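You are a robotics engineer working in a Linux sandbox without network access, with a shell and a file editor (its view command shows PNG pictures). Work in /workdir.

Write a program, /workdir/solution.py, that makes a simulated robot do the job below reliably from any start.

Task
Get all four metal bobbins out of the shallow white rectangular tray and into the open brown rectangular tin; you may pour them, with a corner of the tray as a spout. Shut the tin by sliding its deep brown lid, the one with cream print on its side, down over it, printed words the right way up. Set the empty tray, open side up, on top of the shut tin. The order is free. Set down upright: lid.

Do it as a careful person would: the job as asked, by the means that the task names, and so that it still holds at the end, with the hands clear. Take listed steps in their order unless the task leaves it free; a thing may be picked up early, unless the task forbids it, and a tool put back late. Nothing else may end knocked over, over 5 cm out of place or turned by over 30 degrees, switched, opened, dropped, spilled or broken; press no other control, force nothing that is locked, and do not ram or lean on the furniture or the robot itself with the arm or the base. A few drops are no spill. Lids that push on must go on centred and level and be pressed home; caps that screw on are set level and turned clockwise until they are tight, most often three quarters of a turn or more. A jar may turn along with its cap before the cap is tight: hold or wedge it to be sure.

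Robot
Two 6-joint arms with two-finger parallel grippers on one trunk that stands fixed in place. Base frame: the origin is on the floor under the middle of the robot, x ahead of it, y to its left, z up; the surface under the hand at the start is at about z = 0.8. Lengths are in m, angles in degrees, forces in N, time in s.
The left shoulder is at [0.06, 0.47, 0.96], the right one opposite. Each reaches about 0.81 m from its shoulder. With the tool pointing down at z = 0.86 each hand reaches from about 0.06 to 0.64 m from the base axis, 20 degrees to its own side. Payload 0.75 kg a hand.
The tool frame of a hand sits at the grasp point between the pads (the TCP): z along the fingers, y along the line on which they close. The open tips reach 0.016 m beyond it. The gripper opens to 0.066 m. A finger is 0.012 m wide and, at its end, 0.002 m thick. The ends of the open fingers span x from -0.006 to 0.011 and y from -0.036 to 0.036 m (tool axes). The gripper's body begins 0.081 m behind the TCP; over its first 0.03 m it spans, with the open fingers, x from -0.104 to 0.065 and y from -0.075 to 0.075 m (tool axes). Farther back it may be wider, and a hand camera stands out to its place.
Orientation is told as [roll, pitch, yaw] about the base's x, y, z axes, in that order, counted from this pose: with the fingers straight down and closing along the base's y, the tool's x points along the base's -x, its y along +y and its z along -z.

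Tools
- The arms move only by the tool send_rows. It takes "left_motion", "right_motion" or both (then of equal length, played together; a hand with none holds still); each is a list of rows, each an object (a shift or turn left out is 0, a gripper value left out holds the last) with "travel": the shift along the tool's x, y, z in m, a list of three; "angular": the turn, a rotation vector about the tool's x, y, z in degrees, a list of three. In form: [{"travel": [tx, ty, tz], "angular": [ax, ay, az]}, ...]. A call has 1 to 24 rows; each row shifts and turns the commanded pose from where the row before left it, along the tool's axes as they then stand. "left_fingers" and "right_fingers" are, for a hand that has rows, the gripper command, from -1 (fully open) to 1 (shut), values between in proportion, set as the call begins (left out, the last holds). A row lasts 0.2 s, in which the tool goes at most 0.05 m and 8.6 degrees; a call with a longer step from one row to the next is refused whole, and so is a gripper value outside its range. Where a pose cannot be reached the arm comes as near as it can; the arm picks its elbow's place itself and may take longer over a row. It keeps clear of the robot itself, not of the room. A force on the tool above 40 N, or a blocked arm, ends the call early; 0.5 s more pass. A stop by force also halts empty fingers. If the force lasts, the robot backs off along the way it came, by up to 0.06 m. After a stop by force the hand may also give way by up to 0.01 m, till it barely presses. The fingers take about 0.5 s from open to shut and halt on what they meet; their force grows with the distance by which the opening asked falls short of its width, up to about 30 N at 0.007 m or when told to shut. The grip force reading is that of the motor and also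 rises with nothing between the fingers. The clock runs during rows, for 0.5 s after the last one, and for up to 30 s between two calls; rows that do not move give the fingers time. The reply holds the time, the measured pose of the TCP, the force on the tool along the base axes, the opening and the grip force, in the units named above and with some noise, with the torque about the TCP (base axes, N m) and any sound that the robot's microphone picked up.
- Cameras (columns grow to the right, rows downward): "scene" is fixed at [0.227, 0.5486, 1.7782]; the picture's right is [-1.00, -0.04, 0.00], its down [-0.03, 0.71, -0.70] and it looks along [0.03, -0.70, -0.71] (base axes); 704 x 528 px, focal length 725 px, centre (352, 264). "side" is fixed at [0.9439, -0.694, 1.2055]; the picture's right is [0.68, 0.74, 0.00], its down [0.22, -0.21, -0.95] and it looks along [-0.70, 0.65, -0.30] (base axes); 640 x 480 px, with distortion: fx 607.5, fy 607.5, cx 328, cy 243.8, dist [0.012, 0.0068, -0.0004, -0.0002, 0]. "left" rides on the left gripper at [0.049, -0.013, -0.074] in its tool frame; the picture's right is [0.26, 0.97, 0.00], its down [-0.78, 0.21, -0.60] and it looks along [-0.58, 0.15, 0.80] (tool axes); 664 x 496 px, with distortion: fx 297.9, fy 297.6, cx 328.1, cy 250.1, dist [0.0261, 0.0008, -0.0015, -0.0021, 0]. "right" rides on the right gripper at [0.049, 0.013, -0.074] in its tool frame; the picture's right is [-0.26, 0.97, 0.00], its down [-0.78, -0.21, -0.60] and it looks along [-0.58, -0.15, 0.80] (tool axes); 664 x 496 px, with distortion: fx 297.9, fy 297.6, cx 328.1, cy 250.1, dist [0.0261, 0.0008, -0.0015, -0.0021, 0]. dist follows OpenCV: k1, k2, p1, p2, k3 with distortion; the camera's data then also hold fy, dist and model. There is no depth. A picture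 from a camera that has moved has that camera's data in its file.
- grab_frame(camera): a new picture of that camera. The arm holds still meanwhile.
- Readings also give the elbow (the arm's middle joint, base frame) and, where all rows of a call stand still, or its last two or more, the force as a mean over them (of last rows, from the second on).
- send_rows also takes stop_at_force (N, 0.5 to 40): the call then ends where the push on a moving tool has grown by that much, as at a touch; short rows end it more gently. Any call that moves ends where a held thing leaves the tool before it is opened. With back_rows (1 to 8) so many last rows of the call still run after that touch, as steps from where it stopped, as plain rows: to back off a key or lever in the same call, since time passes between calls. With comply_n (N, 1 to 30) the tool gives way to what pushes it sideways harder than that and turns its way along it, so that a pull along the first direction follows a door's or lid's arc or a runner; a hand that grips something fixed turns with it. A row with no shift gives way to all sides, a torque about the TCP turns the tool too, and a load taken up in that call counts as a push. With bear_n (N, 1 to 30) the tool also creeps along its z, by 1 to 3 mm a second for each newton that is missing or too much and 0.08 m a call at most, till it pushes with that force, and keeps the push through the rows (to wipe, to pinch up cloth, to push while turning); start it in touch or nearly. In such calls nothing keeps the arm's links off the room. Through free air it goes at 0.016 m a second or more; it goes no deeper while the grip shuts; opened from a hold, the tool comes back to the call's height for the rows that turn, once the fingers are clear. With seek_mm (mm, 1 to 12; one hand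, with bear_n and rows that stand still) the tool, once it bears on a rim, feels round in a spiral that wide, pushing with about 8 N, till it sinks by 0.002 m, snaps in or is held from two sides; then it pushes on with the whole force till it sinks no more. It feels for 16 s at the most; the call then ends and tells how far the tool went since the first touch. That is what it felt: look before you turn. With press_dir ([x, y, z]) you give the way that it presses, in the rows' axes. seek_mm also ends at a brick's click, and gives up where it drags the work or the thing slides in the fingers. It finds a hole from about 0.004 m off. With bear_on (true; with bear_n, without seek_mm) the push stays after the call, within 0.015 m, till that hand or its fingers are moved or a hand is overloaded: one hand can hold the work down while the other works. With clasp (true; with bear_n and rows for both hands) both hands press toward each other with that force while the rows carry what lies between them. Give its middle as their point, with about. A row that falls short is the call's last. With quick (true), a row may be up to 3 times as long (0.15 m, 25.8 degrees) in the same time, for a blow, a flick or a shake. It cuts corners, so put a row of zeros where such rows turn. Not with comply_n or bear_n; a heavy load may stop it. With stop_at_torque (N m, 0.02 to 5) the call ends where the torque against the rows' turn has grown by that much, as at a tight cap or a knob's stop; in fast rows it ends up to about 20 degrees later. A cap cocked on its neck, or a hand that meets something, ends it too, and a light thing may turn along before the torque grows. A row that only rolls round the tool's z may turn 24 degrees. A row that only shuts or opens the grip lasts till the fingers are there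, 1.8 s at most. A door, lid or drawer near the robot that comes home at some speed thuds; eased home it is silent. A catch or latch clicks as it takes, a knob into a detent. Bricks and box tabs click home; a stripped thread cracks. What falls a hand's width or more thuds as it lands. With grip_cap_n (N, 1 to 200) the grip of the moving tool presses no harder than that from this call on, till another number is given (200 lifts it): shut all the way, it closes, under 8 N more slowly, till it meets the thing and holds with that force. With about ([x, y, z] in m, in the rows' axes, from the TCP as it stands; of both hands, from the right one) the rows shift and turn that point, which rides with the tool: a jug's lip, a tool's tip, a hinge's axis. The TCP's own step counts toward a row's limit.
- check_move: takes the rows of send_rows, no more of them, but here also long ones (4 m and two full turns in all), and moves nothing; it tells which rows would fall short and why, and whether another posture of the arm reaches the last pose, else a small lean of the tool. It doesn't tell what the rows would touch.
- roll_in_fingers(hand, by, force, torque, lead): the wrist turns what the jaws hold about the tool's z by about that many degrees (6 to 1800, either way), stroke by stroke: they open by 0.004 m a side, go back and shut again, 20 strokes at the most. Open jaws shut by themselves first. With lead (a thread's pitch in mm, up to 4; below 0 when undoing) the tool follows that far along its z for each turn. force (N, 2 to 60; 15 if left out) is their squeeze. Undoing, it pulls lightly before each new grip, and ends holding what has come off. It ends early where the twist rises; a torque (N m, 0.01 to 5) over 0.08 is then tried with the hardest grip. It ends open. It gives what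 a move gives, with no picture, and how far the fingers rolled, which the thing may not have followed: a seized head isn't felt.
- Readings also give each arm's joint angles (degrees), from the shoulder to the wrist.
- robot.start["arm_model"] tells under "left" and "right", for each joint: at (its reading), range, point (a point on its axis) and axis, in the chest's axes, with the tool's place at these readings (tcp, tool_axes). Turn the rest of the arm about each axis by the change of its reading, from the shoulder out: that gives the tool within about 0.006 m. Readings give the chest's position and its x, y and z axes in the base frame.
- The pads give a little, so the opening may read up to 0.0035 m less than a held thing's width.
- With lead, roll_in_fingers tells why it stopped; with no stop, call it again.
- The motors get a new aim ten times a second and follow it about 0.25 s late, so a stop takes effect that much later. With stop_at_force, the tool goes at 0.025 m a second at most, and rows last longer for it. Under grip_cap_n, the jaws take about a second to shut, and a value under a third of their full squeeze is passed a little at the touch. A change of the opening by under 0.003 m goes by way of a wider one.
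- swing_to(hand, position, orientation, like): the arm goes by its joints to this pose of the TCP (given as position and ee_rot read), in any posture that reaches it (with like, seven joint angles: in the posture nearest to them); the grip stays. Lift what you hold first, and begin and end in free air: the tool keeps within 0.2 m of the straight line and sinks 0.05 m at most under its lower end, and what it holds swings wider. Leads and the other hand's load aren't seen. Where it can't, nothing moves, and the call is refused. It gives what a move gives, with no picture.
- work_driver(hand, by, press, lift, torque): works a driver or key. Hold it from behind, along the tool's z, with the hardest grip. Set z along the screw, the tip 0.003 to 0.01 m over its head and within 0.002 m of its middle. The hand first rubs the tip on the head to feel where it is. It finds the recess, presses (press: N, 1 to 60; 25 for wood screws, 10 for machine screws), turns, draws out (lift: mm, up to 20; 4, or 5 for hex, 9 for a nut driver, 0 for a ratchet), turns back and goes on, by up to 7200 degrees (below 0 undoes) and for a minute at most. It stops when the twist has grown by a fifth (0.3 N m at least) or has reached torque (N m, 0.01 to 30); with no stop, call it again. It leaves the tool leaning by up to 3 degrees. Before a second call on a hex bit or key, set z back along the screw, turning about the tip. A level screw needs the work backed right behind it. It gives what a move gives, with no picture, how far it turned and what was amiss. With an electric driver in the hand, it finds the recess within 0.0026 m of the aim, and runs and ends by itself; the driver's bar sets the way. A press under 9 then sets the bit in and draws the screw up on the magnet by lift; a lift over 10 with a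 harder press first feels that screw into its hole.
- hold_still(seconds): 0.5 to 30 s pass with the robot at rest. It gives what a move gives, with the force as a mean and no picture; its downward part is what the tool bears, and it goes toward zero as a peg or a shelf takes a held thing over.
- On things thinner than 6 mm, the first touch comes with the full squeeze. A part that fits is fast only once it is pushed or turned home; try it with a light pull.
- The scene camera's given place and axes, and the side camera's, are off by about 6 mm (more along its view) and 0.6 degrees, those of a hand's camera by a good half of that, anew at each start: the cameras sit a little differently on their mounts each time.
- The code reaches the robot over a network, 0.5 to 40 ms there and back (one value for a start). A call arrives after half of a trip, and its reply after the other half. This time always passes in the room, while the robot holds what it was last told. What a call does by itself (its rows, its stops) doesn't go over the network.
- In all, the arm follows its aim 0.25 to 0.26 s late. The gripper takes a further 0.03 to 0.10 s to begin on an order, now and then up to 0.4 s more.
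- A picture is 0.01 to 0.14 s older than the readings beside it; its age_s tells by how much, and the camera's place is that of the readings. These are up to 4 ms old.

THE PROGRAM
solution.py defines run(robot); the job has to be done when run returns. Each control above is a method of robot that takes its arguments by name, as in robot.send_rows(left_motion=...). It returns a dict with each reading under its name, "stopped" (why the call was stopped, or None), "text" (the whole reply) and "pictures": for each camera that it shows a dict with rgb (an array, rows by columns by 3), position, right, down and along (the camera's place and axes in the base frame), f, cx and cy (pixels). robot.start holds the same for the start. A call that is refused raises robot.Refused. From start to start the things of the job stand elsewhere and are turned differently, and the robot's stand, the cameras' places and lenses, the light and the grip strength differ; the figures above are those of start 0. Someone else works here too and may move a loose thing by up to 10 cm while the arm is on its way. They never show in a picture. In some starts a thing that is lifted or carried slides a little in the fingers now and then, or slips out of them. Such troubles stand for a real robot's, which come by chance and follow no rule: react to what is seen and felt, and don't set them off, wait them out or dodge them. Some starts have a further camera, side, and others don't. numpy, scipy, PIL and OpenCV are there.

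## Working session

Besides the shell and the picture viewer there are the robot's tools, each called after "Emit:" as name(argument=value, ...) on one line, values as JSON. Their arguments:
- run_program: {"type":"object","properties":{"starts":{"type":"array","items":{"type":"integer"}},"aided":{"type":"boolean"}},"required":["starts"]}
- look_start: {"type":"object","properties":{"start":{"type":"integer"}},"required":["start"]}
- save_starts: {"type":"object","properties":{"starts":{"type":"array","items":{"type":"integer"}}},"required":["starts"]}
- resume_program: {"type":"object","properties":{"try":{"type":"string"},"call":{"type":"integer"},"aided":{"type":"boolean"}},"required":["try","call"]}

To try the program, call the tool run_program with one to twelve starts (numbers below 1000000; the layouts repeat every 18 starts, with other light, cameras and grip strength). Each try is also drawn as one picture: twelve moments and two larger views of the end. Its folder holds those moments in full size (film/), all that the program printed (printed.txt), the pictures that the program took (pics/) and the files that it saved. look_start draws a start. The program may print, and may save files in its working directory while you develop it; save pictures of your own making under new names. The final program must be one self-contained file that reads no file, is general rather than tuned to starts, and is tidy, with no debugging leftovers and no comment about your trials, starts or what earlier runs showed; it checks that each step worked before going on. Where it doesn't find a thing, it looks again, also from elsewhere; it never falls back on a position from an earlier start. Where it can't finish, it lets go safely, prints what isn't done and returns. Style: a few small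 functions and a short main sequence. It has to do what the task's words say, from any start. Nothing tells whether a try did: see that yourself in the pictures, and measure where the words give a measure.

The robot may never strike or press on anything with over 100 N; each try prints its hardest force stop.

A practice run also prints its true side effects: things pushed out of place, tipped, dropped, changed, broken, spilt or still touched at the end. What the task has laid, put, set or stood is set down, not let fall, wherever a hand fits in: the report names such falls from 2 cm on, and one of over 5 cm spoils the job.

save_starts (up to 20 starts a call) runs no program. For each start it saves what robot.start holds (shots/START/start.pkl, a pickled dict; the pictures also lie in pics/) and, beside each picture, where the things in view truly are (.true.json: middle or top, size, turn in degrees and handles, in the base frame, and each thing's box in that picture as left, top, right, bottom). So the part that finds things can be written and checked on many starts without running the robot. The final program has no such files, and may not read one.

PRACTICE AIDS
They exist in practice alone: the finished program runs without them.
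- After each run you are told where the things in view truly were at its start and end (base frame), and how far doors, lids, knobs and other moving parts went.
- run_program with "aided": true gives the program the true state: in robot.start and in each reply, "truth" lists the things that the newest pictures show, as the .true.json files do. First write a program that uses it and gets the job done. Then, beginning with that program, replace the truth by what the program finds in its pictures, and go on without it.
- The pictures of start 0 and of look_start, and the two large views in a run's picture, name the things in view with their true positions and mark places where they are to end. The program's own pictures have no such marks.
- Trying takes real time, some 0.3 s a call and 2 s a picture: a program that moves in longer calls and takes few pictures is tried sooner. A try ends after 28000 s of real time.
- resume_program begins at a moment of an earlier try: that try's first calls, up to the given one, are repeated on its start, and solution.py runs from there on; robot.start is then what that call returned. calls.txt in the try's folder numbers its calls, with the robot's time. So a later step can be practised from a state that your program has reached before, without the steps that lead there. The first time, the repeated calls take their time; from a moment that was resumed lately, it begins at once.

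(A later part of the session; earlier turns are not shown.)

```bash
cd /workdir; cat src/e_cell.py
```

```text
# ---------------------------------------------------------------- looking and planning

AREA = np.array([[.15, -.62], [.66, .42]])  # the part of the table where things are sought
CRUISE = TABLE + .1                         # at this height a hand and its load pass over everything
LOW = TABLE + .03                           # and at this one over the bare table
OPENINGS = {'lid': OPEN, 'tray': .022, 'bobbin': .033}  # to take a thing
RELEASES = {'lid': OPEN, 'tray': .010, 'bobbin': .030}  # and to let it go
BODY = grid(np.linspace(-.104, .065, 9), np.linspace(-.075, .075, 8), -.081).reshape(-1, 3)  # the gripper's face


def hand_points(opening):
    """Points on the fingers and on the gripper's body, in the tool frame."""
    depths = np.arange(0, 86, 4)
    outer = np.interp(depths, [0, 36, 56, 97], [2, 18, 26, 42])
    fingers = [[2.5 + x * min(3.75 + .36 * depth, 25), sign * (opening * 500 + y * thick), 16 - depth]
               for depth, thick in zip(depths, outer) for x in (-1, 0, 1) for y in (0, 1) for sign in (-1, 1)]
    return np.vstack([np.array(fingers) / 1000, BODY])


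def bulk(arm, T):
    """Points on the hand and its load, with the tool at this pose."""
    load = [apply(arm.held, arm.load.rims)] if arm.load else []
    return apply(T, np.vstack([hand_points(arm.width if arm.load else OPEN), *load]))


def flying(arm, T, level):
    """The pose, raised or lowered so that the hand or its load reaches down to this level."""
    return shifted(T, UP * (level - bulk(arm, T)[:, 2].min()))


def aloft(arm, T):
    """The pose, raised as far as is needed to pass over everything."""
    return max(T, flying(arm, T, CRUISE), key=lambda T: T[2, 3])


def stretching(arm, T):
    """Cost of a nearly straight arm, whose friction reads as a large force."""
    return (max(np.linalg.norm(arm.wrist(T)) - .53, 0) / .035) ** 2


def twisting(arm, T):
    """Cost of turning the wrist away from its middle and of stretching the arm."""
    return (wrap(heading(T @ FLIP) - bearing(arm.wrist(T))) / 120) ** 2 + stretching(arm, T)


def crowding(clearance):
    """Cost of passing things at this distance."""
    return max(.004 - clearance, 0) * 2000 + max(.012 - clearance, 0) * 50


def in_sight(arm, distance):
    """A place this far ahead of the tool that its camera sees past the fingers and their load."""
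    if arm.load is not LID:
        return .022 - .2 * distance, 0, distance
    swung = np.clip(-3 * arm.held[0, 2], 0, 1)  # the lid's end toward the camera
    camera = np.array([.049, -.013 * arm.side, -.074])
    sight = np.array([-.186 - .16 * swung, -(.563 + .15 * swung) * arm.side, 1])
    return camera + sight * (distance - camera[2])


class Cell:
    """The robot with what it knows."""

    def __init__(self, robot):
        self.robot, self.world = robot, World()
        self.arms = [Arm(robot, self.world, hand) for hand in ('right', 'left')]
        self.overview = [View(camera, picture) for camera, picture in robot.start['pictures'].items()
                         if camera in ('scene', 'side')]
        self.out = list(self.arms)  # the arms that are not parked
        self.surveyed = set()
        self.loose = 4              # bobbins that have not been put into the tin
        self.mishaps = 0            # since the last thing that went well

    def choose(self, options, what):
        """The cheapest option whose poses its arm reaches; after mishaps others get a chance too."""
        chance = np.random.default_rng(self.mishaps)
        for option in sorted(options, key=lambda option: option.cost + chance.random() * min(self.mishaps, 4) / 2):
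            if all(option.arm.solve(T, 6) is not None for T in option.poses):
                return option
        raise OutOfReach(f'no arm reaches {what}')

    def holder(self, thing):
        return next((arm for arm in self.arms if arm.load is thing), None)

    def rise(self, arm, way=UP, level=CRUISE):
        missing = level - bulk(arm, arm.pose())[:, 2].min()
        if missing > 0:
            arm.withdraw(way, (missing + .005) / way[2])

    def skim(self, arm, goal):
        """Carries the load to a pose, low over the table, where a slip does no harm, till something is in the way."""
        way = [arm.pose(q) for q in np.linspace(arm.q, arm.need(goal), 13)[1:-1]]
        low = list(itertools.takewhile(lambda T: arm.solve(T) is not None and self.clearance(bulk(arm, T)) > .025,
                                       [flying(arm, T, LOW) for T in way]))
        high = [flying(arm, T, CRUISE + .01) for T in way[len(low):]]
        if low:
            arm.travel(*low)
        self.rise(arm)
        arm.travel(*[T for T in high if arm.solve(T) is not None], goal)

    def unload(self, arm):
        """Notes that the load is no longer held, and where it was last; it has yet to be seen there."""
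        T = arm.pose() @ arm.held
        if arm.load is not BOBBIN:
            self.world.forget(arm.load.name, (*apply(T, arm.load.size * UP / 2)[:2], bearing(T[:, 1]) - 90))
        arm.load = None

    def let_go(self, arm):
        top = apply(arm.pose() @ arm.held, arm.load.rims)[:, 2].max()
        arm.grip(RELEASES[arm.load.name])
        self.unload(arm)
        self.rise(arm, -arm.pose()[:3, 2], max(CRUISE, top + .015))

    def park(self, arm):
        if arm in self.out:
            self.rise(arm)
            arm.travel(pinching((.33, .42 * arm.side, 1.09), 0))
            self.out.remove(arm)

    def use(self, arm):
        for other in self.arms:
            if other is not arm:
                self.park(other)
        self.out = [arm] if arm else []
        return arm

    def photo(self, camera, arm=None):
        return View(camera, self.robot.grab_frame(camera=camera)['pictures'][camera], arm)

    def look_over(self):
        """Takes new pictures with the fixed cameras, with the empty hands out of the way."""
        self.use(next((arm for arm in self.arms if arm.load), None))
        self.overview = [self.photo(view.camera) for view in self.overview]

    def look(self, arm):
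        """A view from the arm's camera, with the fingers and their load blanked out."""
        view = self.photo(arm.hand, arm)
        fingers = Fingers(arm.width)
        self.world.forget('play', 0)
        if not arm.calibrated and arm.opening == OPEN:
            arm.calibrated = self.world.calibrate(view, fingers)
        M = inv(self.world.mount(view))
        for part in fingers.parts:
            view.cover(M, part)
        if arm.load:
            if arm.load is not BOBBIN:
                self.follow_load(view, M)
            view.cover(M @ arm.held, arm.load.rims, 4)
        return view

    def follow_load(self, view, M):
        """Measures how the load has slid or turned between the fingertips."""
        arm = view.arm
        pinch = inv(arm.held) @ pose(PINCH - .005 * UP)
        slips = np.diag([.005, .0005, .006, 3 if arm.load is TRAY else .3, 6, .5]) / 100
        ways = np.array([twist(pinch @ nudge(slip) @ inv(pinch)) for slip in slips]) * 100
        view = view.coarse(2)
        fit = max((view.fit(arm.load, M @ arm.held, ways.T @ ways, 14, sunk * ways[2] + turned * ways[4], .25)
                   for sunk in (0, .8, 1.6) for turned in (0, -1.2, 1.2)), key=merit)
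        if fit.share > .55:
            arm.held = arm.held @ nudge(fit.step)

    def top(self, box):
        return apply(self.world.pose(box), box.size * UP)

    def overlook(self, arms, target, height, turn=0, like=None):
        """Brings a camera over a target, with the tool turned like a given pose if it can, and gives its view."""
        options = []
        for arm, lean, yaw in itertools.product(arms, (0, 10, 20, 30, 40), range(-180, 180, 20)):
            outward = arm.outward(target)
            T = pinching(target, bearing(outward) + turn) if like is None else like
            T = pose(turn=np.cross(outward, UP) * lean) @ spin(yaw) @ T
            T = aloft(arm, shifted(T, target - apply(T, in_sight(arm, height))))
            cost = lean / 10 + abs(yaw) / 30 + np.linalg.norm(target - arm.shoulder) + 4 * (arm not in self.out)
            options.append(SimpleNamespace(cost=cost + stretching(arm, T) / 2, arm=arm, poses=[T]))
        plan = self.choose(options, 'a place to look from')
        arm = self.use(plan.arm)
        arm.travel(plan.poses[0], opening=None if arm.load else OPEN)
        return self.look(arm)

    def hints(self, box):
        """Places and levels where the box may be: as last known, on another, as the fixed cameras suggest, all over."""
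        last, level = self.world.place(box), self.world.levels.get(box, TABLE)
        if last.any():
            yield last, level
            yield from [(np.r_[self.top(other)[:2], last[2]], self.top(other)[2])
                        for other in self.world.others(box) if other is not TRAY]
            self.look_over()
        level = level if level < TABLE + .01 else TABLE
        guesses = [guess for view in self.overview for guess in self.world.guesses(view, box, level, *AREA, 5)[:2]]
        for place, fit in sorted(guesses, key=lambda guess: -guess[1].share):
            yield place, level
        for y in (-.2, 0, .2, -.4):
            yield np.array([.38, y, 0]), level

    def seek(self, forms, place, level, radius=.13):
        """Gives a view of the first form near a place, or a second view of another form, or None."""
        target, likely = np.r_[place[:2], level + forms[0].size[2]], forms[:1]
        for height, turn in ((.15, 0), (.2, 70), (.17, -30)):
            view = self.overlook(self.arms, target, height, like=pinching(target, wrap(place[2] + turn, 180)))
            box = self.world.likeliest(view, forms, level, place, radius)
            if view.arm.calibrated and self.world.spot(view, box, place, radius, level):
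                if box in likely:
                    return view
                likely.append(box)
        return None

    def locate(self, box):
        """Finds the box; gives the view that shows it."""
        forms = LID_FORMS if box in LID_FORMS and self.world.place(box).any() else [box]
        for place, level in self.hints(box):
            with contextlib.suppress(OutOfReach):
                if view := self.seek(forms, place, level):
                    if box not in self.world.levels:
                        raise Trouble(f'the {box.name} has turned over')
                    return view
        raise Trouble(f'the {box.name} is not to be found')

    def know(self, *boxes):
        for box in boxes:
            if box not in self.world.levels and not self.holder(box):
                self.locate(box)

    def survey(self, arm, *boxes):
        """Looks at each box from several sides, once, which also shows the errors of that arm."""
        for box in boxes:
            if (arm, box) not in self.surveyed:
                for height, turn in ((.2, -80), (.14, 80)):
                    self.watch(self.overlook([arm], self.top(box), height, turn), box)
                self.surveyed.add((arm, box))

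    def watch(self, view, box):
        """Brings all known things up to date with a view; tells whether it shows the box."""
        return box in [other for other in sorted(self.world.levels, key=lambda other: other is not box)
                       if self.world.spot(view, other, radius=.13 if other is box else 0)]

    def confirm(self, arm, box, like, height=.125):
        """Takes a last look at the box before the hand goes there; it must be where it was."""
        before = self.world.pose(box)
        if not self.watch(self.overlook([arm], self.top(box), height, like=like), box):
            self.locate(box)
            self.watch(self.overlook([arm], self.top(box), height + .02, like=like), box)
        change = twist(inv(before) @ self.world.pose(box))
        if np.linalg.norm(change[:3]) > .015 or abs(change[5]) > 8:
            raise Trouble(f'the {box.name} has been moved')

    def clearance(self, points, but=None, inside=None):
        """Least distance of points from the things on the table."""
        return min([1] + [box.clearance(apply(inv(self.world.pose(box)), points), box is inside)
                          for box in self.world.levels if box is not but])
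```

```bash
cd /workdir; cat src/f_steps.py; cat dev/build.sh; ls dev src
```

```text
# ---------------------------------------------------------------- the job

# Where each box is pinched, and the yaw of the tool there, in its own frame.
PINCHES = {TRAY: [((0, .036, .003), 0), ((0, -.036, .003), 0), ((.0535, 0, .003), 90), ((-.0535, 0, .003), 90)],
           **{lid: [((0, 0, lid.size[2] - .026), 0)] for lid in LID_FORMS}}
WIDTHS = {'lid': (.053, .062), 'tray': (EMPTY, .006), 'bobbin': (.007, .0212)}  # as read when held
LEANS = range(-40, 41, 10)  # about the line on which the fingers close
SEAT = TABLE + .004  # height of the lid's foot on the shut tin
# The tilted lid's low corner is hooked over a corner of the tin. It nudges the tin along its length
# while that tilt is taken out, then across. Each row holds how far it has gone along and across
# and how deep it is (mm), and its tilt across and along (degrees).
HOOK = [(-12, -14, -18, 22, 9), (-11, -12, -4, 22, 9), (-9, -10, 7, 22, 9), (-6, -8, 12, 22, 9),
        (-1, -7, 13, 22, 9), (2.5, -7, 13, 22, 8), (4, -7, 13, 22, 5.5), (5.5, -7, 13, 22, 3),
        (5, -6, 12, 22, 0), (4.5, -2, 10.5, 21, 0), (4.5, 2, 9.5, 18, 0), (4.5, 4, 9.5, 14, 0),
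        (4.5, 5.5, 9.5, 10, 0), (4.5, 7, 10, 6.5, 0), (4.5, 7.5, 13, 3.5, 0), (4.5, 7, 19, 0, 0),
        *[(4, 6.5, depth, 0, 0) for depth in (29, 41, 53, 63, 70, 75)]]
# Fingertips that bear on the lying lid's upper edge and go this way roll it over: beyond its middle, and high (mm).
ROLL = [(26, 58), (33, 59), (40, 59), (47, 58), (54, 56), (61, 54), (67, 50), (74, 46), (80, 40), (85, 34), (105, 36)]


def hooking():
    """The lid's paths onto the tin, in the tin's frame."""
    for sx, sy, flip in itertools.product((1, -1), (1, -1), (0, 180)):
        signs = np.array([sx, sy, -1])
        corner = TIN.size * signs * [-.5, -.5, -1]
        middle = pose((LID.size / 2 - WALL) * [sx, sy, 0]) @ spin(flip)
        yield [pose(corner + signs * row[:3] / 1000, (0, -sx * row[4], 0)) @ pose(turn=(sy * row[3], 0, 0)) @ middle
               for row in HOOK]


def lowering(T):
    """The path straight down to a pose."""
    return [shifted(T, UP * gap) for gap in (.022, .012, .005, 0)]


def placings(cell, arm, held, frame, paths):
    """Options to lead a held box along one of the paths, which are given in this frame, with the hand above it."""
    for path in paths:
        tools = [frame @ step @ inv(held) for step in path]
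        if tools[-1][2, 2] < -.55:
            body = cell.clearance(apply(tools[-1], BODY))
            yield SimpleNamespace(cost=twisting(arm, tools[1]) + twisting(arm, tools[-1]) + crowding(body), arm=arm,
                                  path=path, poses=[shifted(tools[0], UP * .02), tools[-1]] + tools[::4])


def takings(cell, box, base, paths):
    """Options to pick the box up such that it can be led along one of the paths, given in the base's frame."""
    points = hand_points(OPENINGS[box.name])
    for (place, yaw), flip, lean in itertools.product(PINCHES[box], (0, 180), LEANS):
        grip = pinching(place, yaw + flip, apply(spin(yaw), (0, lean, 0)))
        T = cell.world.pose(box) @ grip
        cost = abs(lean) / 10 + yaw / 180 + crowding(cell.clearance(apply(T, points), box))
        for arm in cell.arms:
            for then in placings(cell, arm, inv(grip), cell.world.pose(base), paths):
                yield SimpleNamespace(cost=cost + twisting(arm, T) + then.cost, arm=arm, grip=grip,
                                      poses=[T, T @ pose(-.1 * UP), shifted(T, .1 * UP)] + then.poses)


def seize(cell, arm, thing, source, grip):
    """Brings the fingers down around a thing, shuts them and lifts it."""
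    goal = source @ grip
    distance = CRUISE + .01 - goal[2, 3] if thing in (TRAY, BOBBIN) else .06
    arm.approach(goal, -goal[:3, 2], distance, OPENINGS[thing.name])
    arm.settle(goal)
    arm.grip(0)
    low, high = WIDTHS[thing.name]
    if not low < arm.width < high:
        raise Trouble(f'the fingers missed the {thing.name}')
    arm.load, arm.held, arm.source = thing, inv(grip), source
    cell.world.levels.pop(thing, None)
    cell.rise(arm, level=LOW if thing is TRAY else CRUISE)


def take(cell, box, base, paths):
    """Picks the box up, unless it is held, for one of the paths; gives the arm that holds it."""
    cell.know(base, box)
    if not cell.holder(box):
        cell.survey(cell.choose(takings(cell, box, base, paths), f'the {box.name}').arm, base, box)
        plan = cell.choose(takings(cell, box, base, paths), f'the {box.name}')
        cell.confirm(plan.arm, box, plan.poses[0])
        seize(cell, plan.arm, box, cell.world.pose(box), plan.grip)
    return cell.holder(box)


def set_down(cell, arm, path):
    """Leads the load along a path and lets it go where it rests at the end."""
    start = aloft(arm, shifted(path[0], UP * .02) @ inv(arm.held))
    if arm.load is TRAY:
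        cell.skim(arm, start)
    else:
        arm.travel(start)
    cell.look(arm)
    try:
        arm.glide([step @ inv(arm.held) for step in path])
    except Trouble:
        if (arm.pose() @ arm.held)[2, 3] > path[-1][2, 3] + .018:
            raise
    cell.let_go(arm)


def bring(cell, box, base, paths):
    """Takes the box and leads it along one of the paths onto the base."""
    world, arm = cell.world, take(cell, box, base, paths)
    plan = cell.choose(placings(cell, arm, arm.held, world.pose(base), paths), f'the {base.name}')
    if box is LID:
        cell.confirm(arm, base, plan.poses[1])
    world.forget(base.name, world.place(base))
    set_down(cell, arm, world.pose(base) @ np.array(plan.path))


def free_spots(cell, box):
    """Roomy places for a box, those near the tin first, each as two poses across the nearer arm's reach."""
    spots = [(place, cell.clearance(place[None], box))
             for place in grid((.34, .4), np.arange(-.4, .4, .04), TABLE).reshape(-1, 3)]
    spots.sort(key=lambda spot: abs(spot[0][1] - cell.world.place(TIN)[1]) - 5 * min(spot[1], .13))
    for place in [place for place, room in spots if room > .08]:
        arm = min(cell.arms, key=lambda arm: apart(arm.shoulder, place))
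        yield [pose(place, (0, 0, bearing(arm.outward(place)) + across)) for across in (90, -90)]


def fetch(cell, box, rest=np.eye(4)):
    """Moves a box to the best free spot that an arm gets it to, and sets it down there in this pose."""
    cell.know(box)
    for spot in free_spots(cell, box):
        paths = [lowering(T @ rest) for T in spot]
        try:
            arm = cell.holder(box) or take(cell, box, box, inv(cell.world.pose(box)) @ np.array(paths))
            plan = cell.choose(placings(cell, arm, arm.held, np.eye(4), paths), 'a free spot')
        except OutOfReach:
            continue
        return set_down(cell, arm, plan.path)
    raise OutOfReach(f'no arm gets the {box.name} to a free spot')


def put_back(cell, arm):
    set_down(cell, cell.use(arm), lowering(arm.source))


def bobbin_grips(cell, arm, foot, others):
    """Options to pinch a bobbin."""
    points = hand_points(OPENINGS['bobbin'])
    for yaw, lean in itertools.product(cell.world.place(TRAY)[2] + np.arange(0, 360, 15), LEANS):
        T = pinching(foot + UP * (.003 + abs(lean) / 15000), yaw, apply(spin(yaw), (0, lean, 0)))
        near = apply(T, points)
        clearance = min([cell.clearance(near, inside=TRAY if foot[2] > TABLE else None)]
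                        + [BOBBIN.clearance(near - other) for other in others if other is not foot])
        yield SimpleNamespace(cost=abs(lean) / 10 + twisting(arm, T) + crowding(clearance), arm=arm, foot=foot,
                              poses=[T, T @ pose(-.1 * UP), shifted(T, .1 * UP)])


def bobbin_drops(cell, arm):
    """Options to let a bobbin go deep in the tin."""
    tin = cell.world.pose(TIN)
    points = np.vstack([hand_points(RELEASES['bobbin']), ring(.021, .021, .0105, .016) + PINCH * [1, 1, 0]])
    along = (-.014, .014)[cell.loose % 2]
    for yaw, lean, across, depth in itertools.product((90, -90), range(0, 41, 10), range(-9, 10, 3), (42, 34, 26, 18)):
        place = apply(tin, (along, across / 1000, TIN.size[2] - depth / 1000))
        T = pinching(place, heading(tin) + yaw, np.cross(arm.outward(place), UP) * lean)
        room = cell.clearance(apply(T, points), inside=TIN) + .0005
        cost = lean / 10 - depth / 10 + twisting(arm, T) + crowding(room)
        yield SimpleNamespace(cost=cost, arm=arm, poses=[T, T @ pose(-.08 * UP)])


def bobbin_arm(cell, place):
    """The arm that gets from this place into the tin most easily."""
    options = []
    for arm in cell.arms:
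        try:
            grip, drop = cell.choose(bobbin_grips(cell, arm, place, []), ''), cell.choose(bobbin_drops(cell, arm), '')
            options.append(SimpleNamespace(cost=grip.cost + drop.cost - (cell.out == [arm]), arm=arm, poses=[]))
        except OutOfReach:
            continue
    return cell.choose(options, 'both the bobbins and the tin').arm


def sightings(cell):
    """The feet of the bobbins that one view after another shows: in the tray, then on the table around."""
    world = cell.world
    for turn in (None, -70, 70):
        view = cell.overlook(cell.arms, cell.top(TRAY), .12, turn) if turn else cell.locate(TRAY)
        tray = world.pose(TRAY) if cell.watch(view, TRAY) else None
        feet = [] if tray is None else view.bobbins(world.eye(view), apply(tray, FLOOR * UP), .075)
        yield [foot for foot in feet if TRAY.gap(apply(inv(tray), foot)) < -.009]
    for part, turn in itertools.product((.5, 0, 1), (-80, 80)):
        middle = part * world.pose(TIN)[:3, 3] + (1 - part) * world.pose(TRAY)[:3, 3]
        view = cell.overlook(cell.arms, middle, .2, turn)
        cell.watch(view, None)
        yield [foot for foot in view.bobbins(world.eye(view), np.r_[middle[:2], TABLE], .16)
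               if TIN.gap(apply(inv(world.pose(TIN)), foot)) > .005]


def find_bobbins(cell):
    """Feet of bobbins that are not in the tin; the search goes on while some are not accounted for."""
    return next((feet for feet in sightings(cell) if feet or cell.loose <= 0), [])


def take_bobbin(cell, feet):
    """Picks up one of these bobbins."""
    arm = bobbin_arm(cell, np.mean(feet, 0))
    plan = cell.choose([grip for foot in feet for grip in bobbin_grips(cell, arm, foot, feet)], 'a bobbin')
    cell.survey(arm, TIN, TRAY)
    view = cell.overlook([arm], plan.foot + BOBBIN.size * UP, .1, like=plan.poses[0])
    cell.watch(view, None)
    feet = view.bobbins(cell.world.eye(view), plan.foot, .022, .4)
    if not feet:
        raise Trouble('the bobbin is no longer there')
    cell.world.forget(TRAY.name, cell.world.place(TRAY))
    seize(cell, arm, BOBBIN, pose(feet[0]), shifted(plan.poses[0], -plan.foot))


def drop_bobbin(cell, arm):
    cell.confirm(arm, TIN, cell.choose(bobbin_drops(cell, arm), 'the tin').poses[0], .095)
    goal = cell.choose(bobbin_drops(cell, arm), 'the tin').poses[0]
    arm.approach(goal, -goal[:3, 2], .07)
    if len(cell.world.measure_box(cell.look(arm), TIN).points) < 6:
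        raise Trouble('the tin is not around the fingers')
    cell.loose, cell.mishaps = cell.loose - 1, 0
    cell.let_go(arm)


def fill_tin(cell):
    cell.know(LID, TIN)
    while cell.loose > -4:
        if not cell.holder(BOBBIN):
            feet = find_bobbins(cell)
            if not feet:
                return
            take_bobbin(cell, feet)
        drop_bobbin(cell, cell.holder(BOBBIN))
    raise Trouble('the bobbins do not stay in the tin')


def rollings(cell):
    """Options to roll the lying lid over one of its long edges, best over that toward +y."""
    lid, points = cell.world.pose(LYING), hand_points(OPEN)
    for arm, side, yaw, lean in itertools.product(cell.arms, (1, -1), (90, -90), (-30, -20, -10, 0, 10)):
        steps = [pinching((0, side * far / 1000, high / 1000), yaw, (side * lean, 0, 0)) for far, high in ROLL]
        path = lid @ np.array(steps)
        cost = 20 * (side < 0) + abs(lean + 3) / 5 + crowding(cell.clearance(apply(path[-2], points), LYING) - .01)
        yield SimpleNamespace(cost=cost + twisting(arm, path[0]) + twisting(arm, path[-1]), arm=arm, steps=steps,
                              poses=[shifted(path[0], .05 * UP), *path])


def roll_lid(cell):
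    """Rolls the lying lid onto its rim or its top; should it fall back, the other edge is next."""
    cell.survey(cell.choose(rollings(cell), 'the lid').arm, LYING)
    plan = cell.choose(rollings(cell), 'the lid')
    cell.confirm(plan.arm, LYING, plan.poses[1])
    path = cell.world.pose(LYING) @ np.array(plan.steps)
    del cell.world.levels[LYING]
    cell.world.forget(LID.name, cell.world.place(LID) + [0, 0, 180])
    plan.arm.drag(path)
    cell.rise(plan.arm)


def right_lid(cell):
    """Gives a lid that has tumbled a quarter turn toward standing upright, or moves it where that can be done."""
    if LYING in cell.world.levels:
        roll_lid(cell)
    for lid in (UPTURNED, ENDWISE):
        if lid in cell.world.levels or cell.holder(lid):
            try:
                fetch(cell, lid, pose(UP * lid.size[0] / 2, (0, 90, 0)) @ pose(-UP * lid.size[2] / 2))
            except OutOfReach:
                fetch(cell, lid)


def is_shut(cell):
    """Whether the lid stands home where the tin was, and the tin nowhere else."""
    world, place = cell.world, cell.world.place(LID)
    if cell.holder(LID) or apart(place, world.place(TIN)) > .04:
        return False
    world.levels.pop(TIN, None)
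    if not cell.seek([LID], place, SEAT, .03):
        world.levels[TIN] = TABLE
        return False
    cell.look_over()
    hints = [hint for view in cell.overview
             for hint, fit in world.guesses(view, TIN, TABLE, place[:2] - .14, place[:2] + .14, 3) if sound(fit)]
    if any(cell.seek([TIN], hint, TABLE, .03) for hint in hints):
        del world.levels[LID]
    return LID in world.levels


def shut_tin(cell):
    right_lid(cell)
    if not is_shut(cell):
        bring(cell, LID, TIN, list(hooking()))
        if not is_shut(cell):
            raise Trouble('the tin is not shut')


def stack_tray(cell):
    bring(cell, TRAY, LID, [lowering(pose(LID.size * UP, (0, 0, flip))) for flip in (0, 180)])
    on_top = cell.seek([TRAY], cell.world.place(TRAY), cell.top(LID)[2], .03)
    if not on_top or LID.gap(apply(inv(cell.world.pose(LID)), cell.top(TRAY))) > -.012:
        raise Trouble('the tray is not squarely on the tin')


def recover(cell):
    """Gets the hands clear after a mishap."""
    for arm in cell.out:
        if arm.load and arm.width < EMPTY:
            cell.unload(arm)
        if not arm.load and not arm.opening:
            arm.grip(min(arm.width + .012, OPEN))
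        cell.rise(arm)


def persist(cell, step, movable):
    """Tries a step till it works.

    A load that has been no use is taken anew; where the arms do not reach, the movable box is fetched nearer.
    """
    cell.mishaps, too_far = 0, False
    while cell.mishaps < 12:
        try:
            recover(cell)
            holders = [arm for arm in cell.arms if arm.load]
            if holders and (too_far or cell.mishaps % 4 == 3):
                put_back(cell, holders[0])
            elif too_far:
                fetch(cell, movable)
            step(cell)
            return True
        except (Trouble, cell.robot.Refused) as error:
            print(error)
            cell.mishaps, too_far = cell.mishaps + 1, isinstance(error, OutOfReach) and not too_far
    return False


def finish(cell):
    """Sets down what is still held and parks the arms."""
    regardless = contextlib.suppress(Trouble, cell.robot.Refused)
    with regardless:
        recover(cell)
    for arm in cell.arms:
        with regardless:
            if arm.load:
                put_back(cell, arm)
        with regardless:
            if arm.load:
                cell.let_go(arm)
    for arm in cell.arms * 2:
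        with regardless:
            cell.park(arm)


def run(robot):
    cell = Cell(robot)
    steps = [(fill_tin, TRAY), (shut_tin, LID), (stack_tray, TRAY)]
    while steps and persist(cell, *steps[0]):
        steps.pop(0)
    finish(cell)
    if cell.loose > 0:
        print(f'not done: {cell.loose} of the bobbins were not seen into the tin')
    for step, _ in steps:
        print('not done:', step.__name__.replace('_', ' the '))
#!/bin/sh
cd /workdir; if [ "$1" = final ]; then cat src/[a-y]_*.py > solution.py; else cat src/[a-y]_*.py dev/z_log.py > solution.py; fi; python3 -m py_compile solution.py && wc -l solution.py
dev:
a1.py
a2.py
a3.py
a4.py
a5.py
a6.py
a7.py
a8.py
b1.py
b2.py
b3.py
b4.py
b5.py
b6.py
b7.py
bench.py
build.sh
e2.py
e3.py
e4.py
e5.py
ends.py
ends2.py
explib.py
final_v6.py
intin.py
kin.py
lag.py
lib.py
logs.py
ls.py
mkset.py
mont.py
ov.py
sab1.py
sab2.py
sab3.py
sab4.py
sab5.py
sab6.py
sab7.py
sab8.py
sub.py
t1.py
t10.py
t11.py
t12.py
t13.py
t14.py
t15.py
t16.py
t17.py
t18.py
t19.py
t2.py
t20.py
t21.py
t22.py
t23.py
t24.py
t25.py
t26.py
t27.py
t28.py
t29.py
t3.py
t4.py
t5.py
t6.py
t7.py
t8.py
t9.py
v2.py
vis.py
xl.py
z_log.py

src:
a_geom.py
b_arm.py
c_vision.py
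d_world.py
e_cell.py
f_steps.py
```

```bash
cd /workdir; cat dev/z_log.py; cat src/d_world.py; awk '{printf "%s:%s:%s ", $1,$2,substr($4,1,4)}' runs/027_start1017/calls.txt | fold -w 200
```

```text
# ---- development only
import pickle as _pickle, time as _time, traceback as _tb
np.set_printoptions(precision=2, suppress=True, linewidth=200)
_LOG = []; _ST = {}
_OUT = []; _print = print
def print(*a):
    line = ' '.join(map(str, a)); _OUT.append(line)
    if not line.startswith(('  ', 'right [', 'left [')): _print(line[:1500])
_N = {'tin': 'accessory tin', 'lid': 'accessory tin lid', 'tray': 'bobbin tray'}
class _Spy:
    def __init__(s, robot): s._r = robot; s.start = robot.start; s.Refused = robot.Refused; s.n = 0; s.last = robot.start; s.truth = {}; s.things = None
    def __getattr__(s, name):
        f = getattr(s._r, name)
        def g(**kw):
            s.n += 1; r = f(**kw)
            if 'time' in r: s.last = r
            for t in r.get('truth') or []:
                if 'size' in t: s.truth[t['name']] = t
            s.things = r.get('truth')
            if r.get('stopped') or 'out of reach' in r['text'] or 'sound' in r['text']: print('   !! stopped', s.n, r.get('stopped'), '::', r['text'].replace('\n', ' | '))
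            return r
        return g
def _rel(arm):
    T = _ST['spy'].truth
    if not T or not arm.load or arm.load is BOBBIN: return ''
    a, b = T.get(_N[arm.load.name]), T.get(_N['tin' if arm.load is LID else 'lid'])
    if not a or not b: return ''
    d = apply(pose(turn=(0, 0, -b['yaw'])), np.array(a['centre']) - b['centre']) * 1000
    est = (apply(arm.pose() @ arm.held, arm.load.size * UP / 2) - a['centre']) * 1000
    return f"rel {d.round(1)} dyaw {wrap(a['yaw'] - b['yaw'], 180)} tilt {a['tilt']} {b['tilt']} base {b['centre']} est-true {est.round(1)}"
_creep = Arm.creep
def _spy_creep(s, goal):
    _creep(s, goal)
    T = s.pose(); tip = s.held[:3, 3] if s.load else PINCH
    print(f"      g{_ST['spy'].n} z {goal[2, 3]:.3f} err", ((apply(T, tip) - apply(goal, tip)) * 1000).round(1), twist(T @ inv(goal))[3:].round(1), 'F', _ST['spy'].last[s.hand + '_ft_force'][2], 'w', s.width, _rel(s))
Arm.creep = _spy_creep
_grip = Arm.grip
def _spy_grip(s, opening):
    n = _ST['spy'].n; _grip(s, opening)
    if _ST['spy'].n > n and opening != OPEN: print(f"   grip {_ST['spy'].n} {s.hand} {opening} -> {s.width} force {_ST['spy'].last[s.hand + '_finger_force']}")
Arm.grip = _spy_grip
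_spot = World.spot
def _spy_spot(s, view, box, *a, **k):
    old = s.place(box); ok = _spot(s, view, box, *a, **k)
    if ok or k.get('radius', 1):
        t = _ST['spy'].truth.get(_N[box.name])
        e = '' if not t else f"true err {((s.place(box)[:2] - t['centre'][:2]) * 1000).round(1)} {wrap(s.place(box)[2] - t['yaw'], 180):.1f}"
        f = s.measure_box(view, box) if box in s.levels else None
        print(f"   spot {_ST['spy'].n} {view.camera} {box.name} {ok} share {f.share if f else 0:.2f} at {s.place(box)[0]:.3f} {s.place(box)[1]:.3f} {s.place(box)[2]:.1f} moved {np.hypot(*(s.place(box) - old)[:2]) * 1000:.1f}", e)
    return ok
World.spot = _spy_spot
_bobbins = View.bobbins
def _spy_bobbins(s, eye, middle, radius, *a):
    feet = _bobbins(s, eye, middle, radius, *a); _LOG[-1].setdefault('bobbins', []).append((eye, middle, radius, feet))
    true = [np.array(t['centre']) for t in _ST['spy'].things or [] if t['name'].endswith(' bobbin')]
    print(f"   bobbins {_ST['spy'].n}", *[(f[:2] * 1000).round() if not true else min(((f - t)[:2] * 1000 for t in true), key=np.linalg.norm).round(1) for f in feet])
    return feet
View.bobbins = _spy_bobbins
_follow = Cell.follow_load
def _spy_follow(s, view, M):
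    old = view.arm.held; _follow(s, view, M)
    print(f"   load {_ST['spy'].n} {view.arm.load.name} change", twist(inv(old) @ view.arm.held) * [1e3, 1e3, 1e3, 1, 1, 1], _rel(view.arm))
Cell.follow_load = _spy_follow
_view = View.__init__
def _spy_view(s, camera, picture, arm=None):
    _view(s, camera, picture, arm); w = _ST['cell'].world
    _LOG.append(dict(n=_ST['spy'].n, camera=camera, picture={k: v for k, v in picture.items() if k != 'rgb'}, jpg=cv2.imencode('.png', picture['rgb'])[1], q=arm and arm.q, width=arm and arm.width,
                     load=arm and arm.load and (arm.load.name, arm.held), x=w.x.copy(), P=w.P.copy(), levels={b.name: l for b, l in w.levels.items()}, things=_ST['spy'].things))
View.__init__ = _spy_view
_cell = Cell.__init__
def _spy_cell(s, robot): _ST['cell'] = s; _cell(s, robot)
Cell.__init__ = _spy_cell
_run = run
def run(robot):
    _ST['spy'] = _Spy(robot); t = _time.time()
    try: _run(_ST['spy'])
    except Exception: print(_tb.format_exc())
    _pickle.dump(({k: v for k, v in robot.start.items() if k != 'pictures'}, _LOG), open('log.pkl', 'wb'))
    w = _ST['cell'].world
    for h in ('right', 'left'): print(h, w.x[w.slots[h + ' joints']], w.x[w.slots[h]] * [1e3, 1e3, 1e3, 1, 1, 1])
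    open('debug.txt', 'w').write('\n'.join(_OUT) + '\n')
    print('real', round(_time.time() - t), 'cpu', round(_time.process_time()), 'calls', _ST['spy'].n)


# ---------------------------------------------------------------- what is known

def spreads(mm, degrees):
    return np.r_[np.ones(3) * mm / 1000, np.ones(3) * degrees]


class World:
    """Kalman filter over the places of the things and the errors of the arms and cameras."""

    def __init__(self):
        doubts = {'play': [.06, .12, .15, .2, .2, .2]}
        for camera in ('scene', 'side'):
            doubts[camera] = spreads([6, 6, 12], .7)
        for hand in ('left', 'right'):
            doubts[hand + ' joints'] = [.6, .8, 1, 2, 1.5, 2, 1, 1]
            doubts[hand] = spreads([4, 4, 6], .35)
        for box in (TIN, LID, TRAY):
            doubts[box.name] = [.03, .03, 15]
        ends = np.cumsum([len(doubt) for doubt in doubts.values()])
        self.slots = {name: np.arange(end - len(doubts[name]), end) for name, end in zip(doubts, ends)}
        self.doubts = np.concatenate(list(doubts.values()))
        self.x, self.P = np.zeros(ends[-1]), np.diag(self.doubts ** 2)
        self.levels = {}  # foot heights of the things that have been found

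    def forget(self, name, value):
        slots = self.slots[name]
        self.x[slots], self.P[slots], self.P[:, slots] = value, 0, 0
        self.P[slots, slots] = self.doubts[slots] ** 2

    def put(self, box, place, level=TABLE):
        self.forget(box.name, place)
        self.levels = {other: self.levels[other] for other in self.others(box)} | {box: level}

    def others(self, box):
        return [other for other in self.levels if other.name != box.name]

    def pose(self, box, x=None):
        place = (self.x if x is None else x)[self.slots[box.name]]
        return pose((*place[:2], self.levels[box]), (0, 0, place[2]))

    def joint_errors(self, arm, q, x=None):
        """True less read joint angles: fixed offsets, and sag under the arm's weight."""
        errors = (self.x if x is None else x)[self.slots[arm.hand + ' joints']]
        points = arm.chain.links(q)[1]
        levers = np.linalg.norm((points[4] - points[1:3])[:, :2], axis=1) / .3
        return errors[:6] + np.r_[0, errors[6:] * (levers - [1.5, 1]), 0, 0, 0]

    def mount(self, view, x=None):
        """Pose of a hand's camera in its tool frame."""
        error = (self.x if x is None else x)[self.slots[view.camera]]
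        return inv(view.arm.chain.forward(view.angles)) @ view.given @ nudge(error)

    def eye(self, view, x=None):
        """True pose of the camera that took this view."""
        x = self.x if x is None else x
        if not view.arm:
            return view.given @ nudge(x[self.slots[view.camera]])
        q = view.angles + self.joint_errors(view.arm, view.angles, x) + x[self.slots['play']]
        return view.arm.chain.forward(q) @ self.mount(view, x)

    def measure(self, view, shape, model, names, reach, step=np.zeros(6), floor=spreads([.25, .25, .4], [.5, .5, .15])):
        """Fits a shape whose pose in the camera is model(x); the result can be given to absorb."""
        M, H = model(self.x), np.zeros((6, len(self.x)))
        for slot in np.concatenate([self.slots[name] for name in names]):
            x = self.x.copy()
            x[slot] += self.doubts[slot] / 100
            H[:, slot] = twist(inv(M) @ model(x)) * 100 / self.doubts[slot]
        expected = H @ self.P @ H.T + np.diag(floor ** 2)
        fit = view.fit(shape, M, expected, reach, step)
        fit.gain, fit.expected = self.P @ H.T @ np.linalg.inv(expected), expected
        return fit

    def absorb(self, fit):
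        self.x = self.x + fit.gain @ fit.step
        self.P = self.P - fit.gain @ (fit.expected - fit.spread) @ fit.gain.T

    def measure_box(self, view, box, place=None):
        names = [box.name, view.camera] + (['play', view.camera + ' joints'] if view.arm else [])
        step = np.zeros(6)
        if place is not None:
            step = twist(inv(self.pose(box)) @ pose((*place[:2], self.levels[box]), (0, 0, place[2])))
            step[5] = wrap(step[5], 180)
        reach = max(5, .005 * view.focal[0] / (self.eye(view)[2, 3] - self.levels[box] - box.size[2]))
        fit = self.measure(view, box, lambda x: inv(self.eye(view, x)) @ self.pose(box, x), names, reach, step)
        if not view.resembles(inv(self.eye(view)) @ self.pose(box) @ nudge(fit.step), box):
            fit.share /= 2
        return fit

    def calibrate(self, view, fingers):
        """Finds how a hand's camera sits from the fingers in its picture, if they show clearly."""
        steps = np.arange(-15, 16) * .0006
        shifts = np.stack(np.meshgrid(steps, steps, steps[::2] * 1.7), -1).reshape(-1, 1, 3)
        M = inv(self.mount(view))
        points, _, normals, _ = view.outline(M, fingers)
        slopes = sample(view.slopes(DARK, 2.5), view.pixels(M, points + shifts))
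        shift = shifts[np.clip(-np.sum(slopes * normals, 2), 0, .4).mean(1).argmax(), 0]
        fit = self.measure(view, fingers, lambda x: inv(self.mount(view, x)), [view.camera], 4,
                           np.r_[shift, 0, 0, 0], spreads(.15, .2))
        if fit.share > .82:
            self.absorb(fit)
        return fit.share > .82

    def place(self, box):
        return self.x[self.slots[box.name]].copy()

    def suppose(self, view, box, place, level):
        """The fit that the box would have at a new place."""
        trial = copy.copy(self)
        trial.x, trial.P = self.x.copy(), self.P.copy()
        trial.put(box, place, level)
        return trial.measure_box(view, box)

    def guesses(self, view, box, level, low, high, count):
        """Free places in the view that look like the box, with their fits, the best first."""
        taken = [self.place(other) for other in self.others(box) if abs(self.levels[other] - level) < .01]
        found = [(place, self.suppose(view, box, place, level))
                 for place in view.search(self.eye(view), box, level, low, high, count)
                 if all(apart(place, other) > .04 for other in taken)]
        return sorted(found, key=lambda guess: -merit(guess[1]))

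    def likeliest(self, view, forms, level, near, radius):
        """Which of a box's forms the view shows best near a place; in doubt the first."""
        def match(form):
            guesses = self.guesses(view, form, level, near[:2] - radius, near[:2] + radius, 2)
            return max((merit(fit) for _, fit in guesses), default=0) + .1 * (form is forms[0])
        return max(forms, key=match) if forms[1:] else forms[0]

    def discover(self, view, box, level, near, radius):
        """Where the view surely shows the box near a place, or None."""
        for place, fit in self.guesses(view, box, level, near[:2] - radius, near[:2] + radius, 2):
            expected = self.levels.get(box) == level and apart(place, self.place(box)) < .04
            if sound(fit) and (expected or sides_seen(fit) > 2):
                place[2] = self.place(box)[2] + wrap(place[2] - self.place(box)[2], 180)
                return place
        return None

    def spot(self, view, box, near=None, radius=.13, level=None):
        """Looks for the box in a view, where it was and then around; tells whether it was seen."""
        level = level or self.levels.get(box, TABLE)
        known = self.levels.get(box) == level
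        fit = self.measure_box(view, box) if known else None
        if not (known and sound(fit)):
            near = self.place(box) if near is None else near
            place = self.discover(view, box, level, near, radius) if radius else None
            if place is None:
                return False
            fit = self.measure_box(view, box, place) if known and apart(place, self.place(box)) < .04 else None
            if fit is None or not sound(fit):
                self.put(box, place, level)
                fit = self.measure_box(view, box)
        self.absorb(fit)
        return True


def merit(fit):
    return fit.share - fit.strain / 50


def sound(fit):
    return fit.share > .8 and fit.strain < 14


def sides_seen(fit):
    x, y = fit.points[:, :2].T
    return sum(np.sum((abs(along) < half) & (sign * across > 0)) > 5
               for along, across, half in ((x, y, .05), (y, x, .02)) for sign in (1, -1))
1:5.6:send 2:7.7:send 3:7.7:grab 4:13.4:send 5:13.5:grab 6:19.3:send 7:22.1:send 8:22.1:grab 9:28.1:send 10:28.2:grab 11:34.0:send 12:34.0:grab 13:39.7:send 14:39.7:grab 15:45.4:send 16:45.4:grab 17:4
8.4:send 18:48.4:grab 19:50.1:send 20:51.2:send 21:52.3:send 22:53.6:send 23:54.5:send 24:55.5:send 25:56.4:send 26:57.5:send 27:58.7:send 28:59.8:send 29:61.0:send 30:62.1:send 31:65.7:send 32:65.7:g
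rab 33:67.2:send 34:68.4:send 35:69.3:send 36:70.2:send 37:71.2:send 38:72.1:send 39:72.1:grab 40:73.4:send 41:74.6:send 42:75.7:send 43:76.8:send 44:77.6:send 45:83.2:send 46:83.3:grab 47:90.0:send 4
8:90.0:grab 49:91.7:send 50:93.0:send 51:94.1:send 52:95.3:send 53:96.2:send 54:97.2:send 55:98.1:send 56:99.2:send 57:100.4:send 58:101.5:send 59:102.7:send 60:103.8:send 61:108.2:send 62:108.2:grab 
63:109.9:send 64:111.1:send 65:112.0:send 66:113.0:send 67:113.9:send 68:114.8:send 69:114.8:grab 70:116.1:send 71:117.3:send 72:118.5:send 73:119.6:send 74:120.3:send 75:126.0:send 76:126.0:grab 77:1
32.1:send 78:132.1:grab 79:133.8:send 80:134.9:send 81:136.1:send 82:137.2:send 83:138.2:send 84:139.1:send 85:140.0:send 86:141.2:send 87:142.3:send 88:143.4:send 89:144.6:send 90:145.7:send 91:150.3
:send 92:150.4:grab 93:151.9:send 94:153.3:send 95:154.2:send 96:155.2:send 97:156.1:send 98:157.1:send 99:157.1:grab 100:158.3:send 101:159.5:send 102:160.6:send 103:161.8:send 104:162.5:send 105:168
.2:send 106:168.2:grab 107:174.2:send 108:174.3:grab 109:175.4:send 110:176.6:send 111:177.8:send 112:178.9:send 113:179.8:send 114:180.8:send 115:181.7:send 116:182.9:send 117:184.0:send 118:185.2:se
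nd 119:186.4:send 120:187.5:send 121:188.4:send 122:192.1:send 123:192.2:grab 124:198.9:send 125:198.9:grab 126:200.0:send 127:201.1:send 128:202.2:send 129:203.4:send 130:204.3:send 131:205.3:send 13
2:206.2:send 133:207.3:send 134:208.5:send 135:209.6:send 136:210.8:send 137:211.9:send 138:214.8:send 139:214.8:grab 140:216.4:send 141:217.6:send 142:218.5:send 143:219.4:send 144:220.4:send 145:221
.3:send 146:221.3:grab 147:222.6:send 148:223.8:send 149:224.9:send 150:226.1:send 151:226.8:send 152:232.5:send 153:232.5:grab 154:238.5:send 155:241.3:send 156:241.3:grab 157:247.0:send 158:247.0:gr
ab 159:252.7:send 160:252.7:grab 161:258.5:send 162:258.5:grab 163:262.7:send 164:262.7:grab 165:263.9:send 166:265.3:send 167:266.2:send 168:267.1:send 169:268.1:send 170:269.2:send 171:270.4:send 17
2:271.6:send 173:272.7:send 174:273.9:send 175:276.3:send 176:276.3:grab 177:278.6:send 178:278.6:grab 179:280.7:send 180:280.8:grab 181:282.8:send 182:282.8:grab 183:284.4:send 184:285.6:send 185:286
.5:send 186:287.2:send 187:288.3:send 188:289.2:send 189:290.3:send 190:291.5:send 191:292.7:send 192:293.6:send 193:294.8:send 194:296.1:send 195:297.4:send 196:298.8:send 197:300.1:send 198:301.6:se
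nd 199:302.5:send 200:303.4:send 201:304.4:send 202:305.3:send 203:306.0:send 204:306.8:send 205:308.7:send 206:309.9:send 207:311.0:send 208:312.1:send 209:313.0:send 210:314.6:send 211:314.6:grab 21
2:317.6:send 213:317.6:grab 214:317.6:grab 215:322.6:send 216:322.6:grab 217:328.2:send 218:328.3:grab 219:330.9:send 220:330.9:grab 221:332.0:send 222:333.4:send 223:334.5:send 224:335.4:send 225:336
.4:send 226:337.3:send 227:338.3:send 228:339.0:send 229:340.1:send 230:341.5:send 231:342.6:send 232:343.4:send 233:345.7:send 234:346.8:send 235:347.8:send 236:348.9:send 237:349.8:send 238:353.8:se
nd 239:353.8:grab 240:355.2:send 241:356.1:send 242:356.9:send 243:357.6:send 244:358.7:send 245:359.9:send 246:361.0:send 247:361.8:send 248:365.6:send 249:365.6:grab 250:368.6:send 
```

```bash
cd /workdir; sh dev/build.sh
```

```text
1415 solution.py
```

Emit:
run_program(starts=[1017,1025], aided=true)

```text
start 1017: the program ran to its end; ended at 310 s after 250 calls; force stops 0; side effects: none; picture: runs/028_start1017/film.png
truly, at the start (base frame, m): full bobbin middle [0.363, 0.206, 0.809], turned -90.0 degrees; accessory tin middle [0.433, -0.012, 0.837], turned -171.0 degrees; empty bobbin middle [0.363, 0.156, 0.809], turned -90.0 degrees; empty bobbin middle [0.397, 0.156, 0.809], turned -90.0 degrees; full bobbin middle [0.397, 0.206, 0.809], turned -90.0 degrees; accessory tin lid middle [0.398, -0.2, 0.837], turned -147.0 degrees; bobbin tray middle [0.38, 0.181, 0.806], turned -90.0 degrees; leather tab middle [0.56, 0.186, 0.801], turned -83.0 degrees
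truly, at the end (base frame, m): accessory tin middle [0.438, 0.0, 0.837], turned -171.0 degrees; accessory tin lid middle [0.438, 0.0, 0.842], turned -171.0 degrees; bobbin tray middle [0.44, -0.003, 0.885], turned -171.0 degrees; leather panel middle [0.57, -0.4, 0.801], turned -87.0 degrees; leather wax tin middle [0.56, -0.55, 0.811], turned -90.0 degrees; leather strap middle [0.58, 0.306, 0.801], turned -86.0 degrees; leather strap middle [0.575, 0.246, 0.801], turned -95.0 degrees; leather tab middle [0.56, 0.186, 0.801], turned -83.0 degrees
truly, parts that move: knee lever turns from 0 (shut) to 12 (open) degrees: -0 at the start, -0 to -0 on the way, -0 at the end
the fingers missed the bobbin
the tin has been moved
the tin has been moved
real 747 cpu 16 calls 250

start 1025: the program ran to its end; ended at 296 s after 226 calls; force stops 0; side effects: none; picture: runs/028_start1025/film.png
truly, at the start (base frame, m): full bobbin middle [0.29, 0.085, 0.809], turned -90.0 degrees; accessory tin middle [0.307, -0.12, 0.837], turned -90.0 degrees; empty bobbin middle [0.29, 0.035, 0.809], turned -90.0 degrees; empty bobbin middle [0.324, 0.035, 0.809], turned -90.0 degrees; full bobbin middle [0.324, 0.085, 0.809], turned -90.0 degrees; accessory tin lid middle [0.401, -0.204, 0.837], turned -96.0 degrees; bobbin tray middle [0.307, 0.06, 0.806], turned -90.0 degrees; leather tab middle [0.487, 0.065, 0.801], turned -83.0 degrees; leather strap middle [0.502, 0.125, 0.801], turned -95.0 degrees; leather strap middle [0.507, 0.185, 0.801], turned -86.0 degrees; heavy thread spool middle [0.597, 0.025, 0.822], turned -90.0 degrees
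truly, at the end (base frame, m): full bobbin middle [0.316, -0.128, 0.82], turned -107.0 degrees; accessory tin middle [0.321, -0.137, 0.837], turned -93.0 degrees; empty bobbin middle [0.321, -0.13, 0.809], turned -110.0 degrees; empty bobbin middle [0.308, -0.179, 0.815], turned 90.0 degrees; full bobbin middle [0.325, -0.152, 0.809], turned -72.0 degrees; accessory tin lid middle [0.322, -0.137, 0.842], turned -94.0 degrees; bobbin tray middle [0.325, -0.144, 0.885], turned -95.0 degrees; leather panel middle [0.62, -0.4, 0.801], turned -87.0 degrees; leather wax tin middle [0.61, -0.55, 0.811], turned -90.0 degrees; leather strap middle [0.507, 0.185, 0.801], turned -86.0 degrees
real 716 cpu 14 calls 226
```

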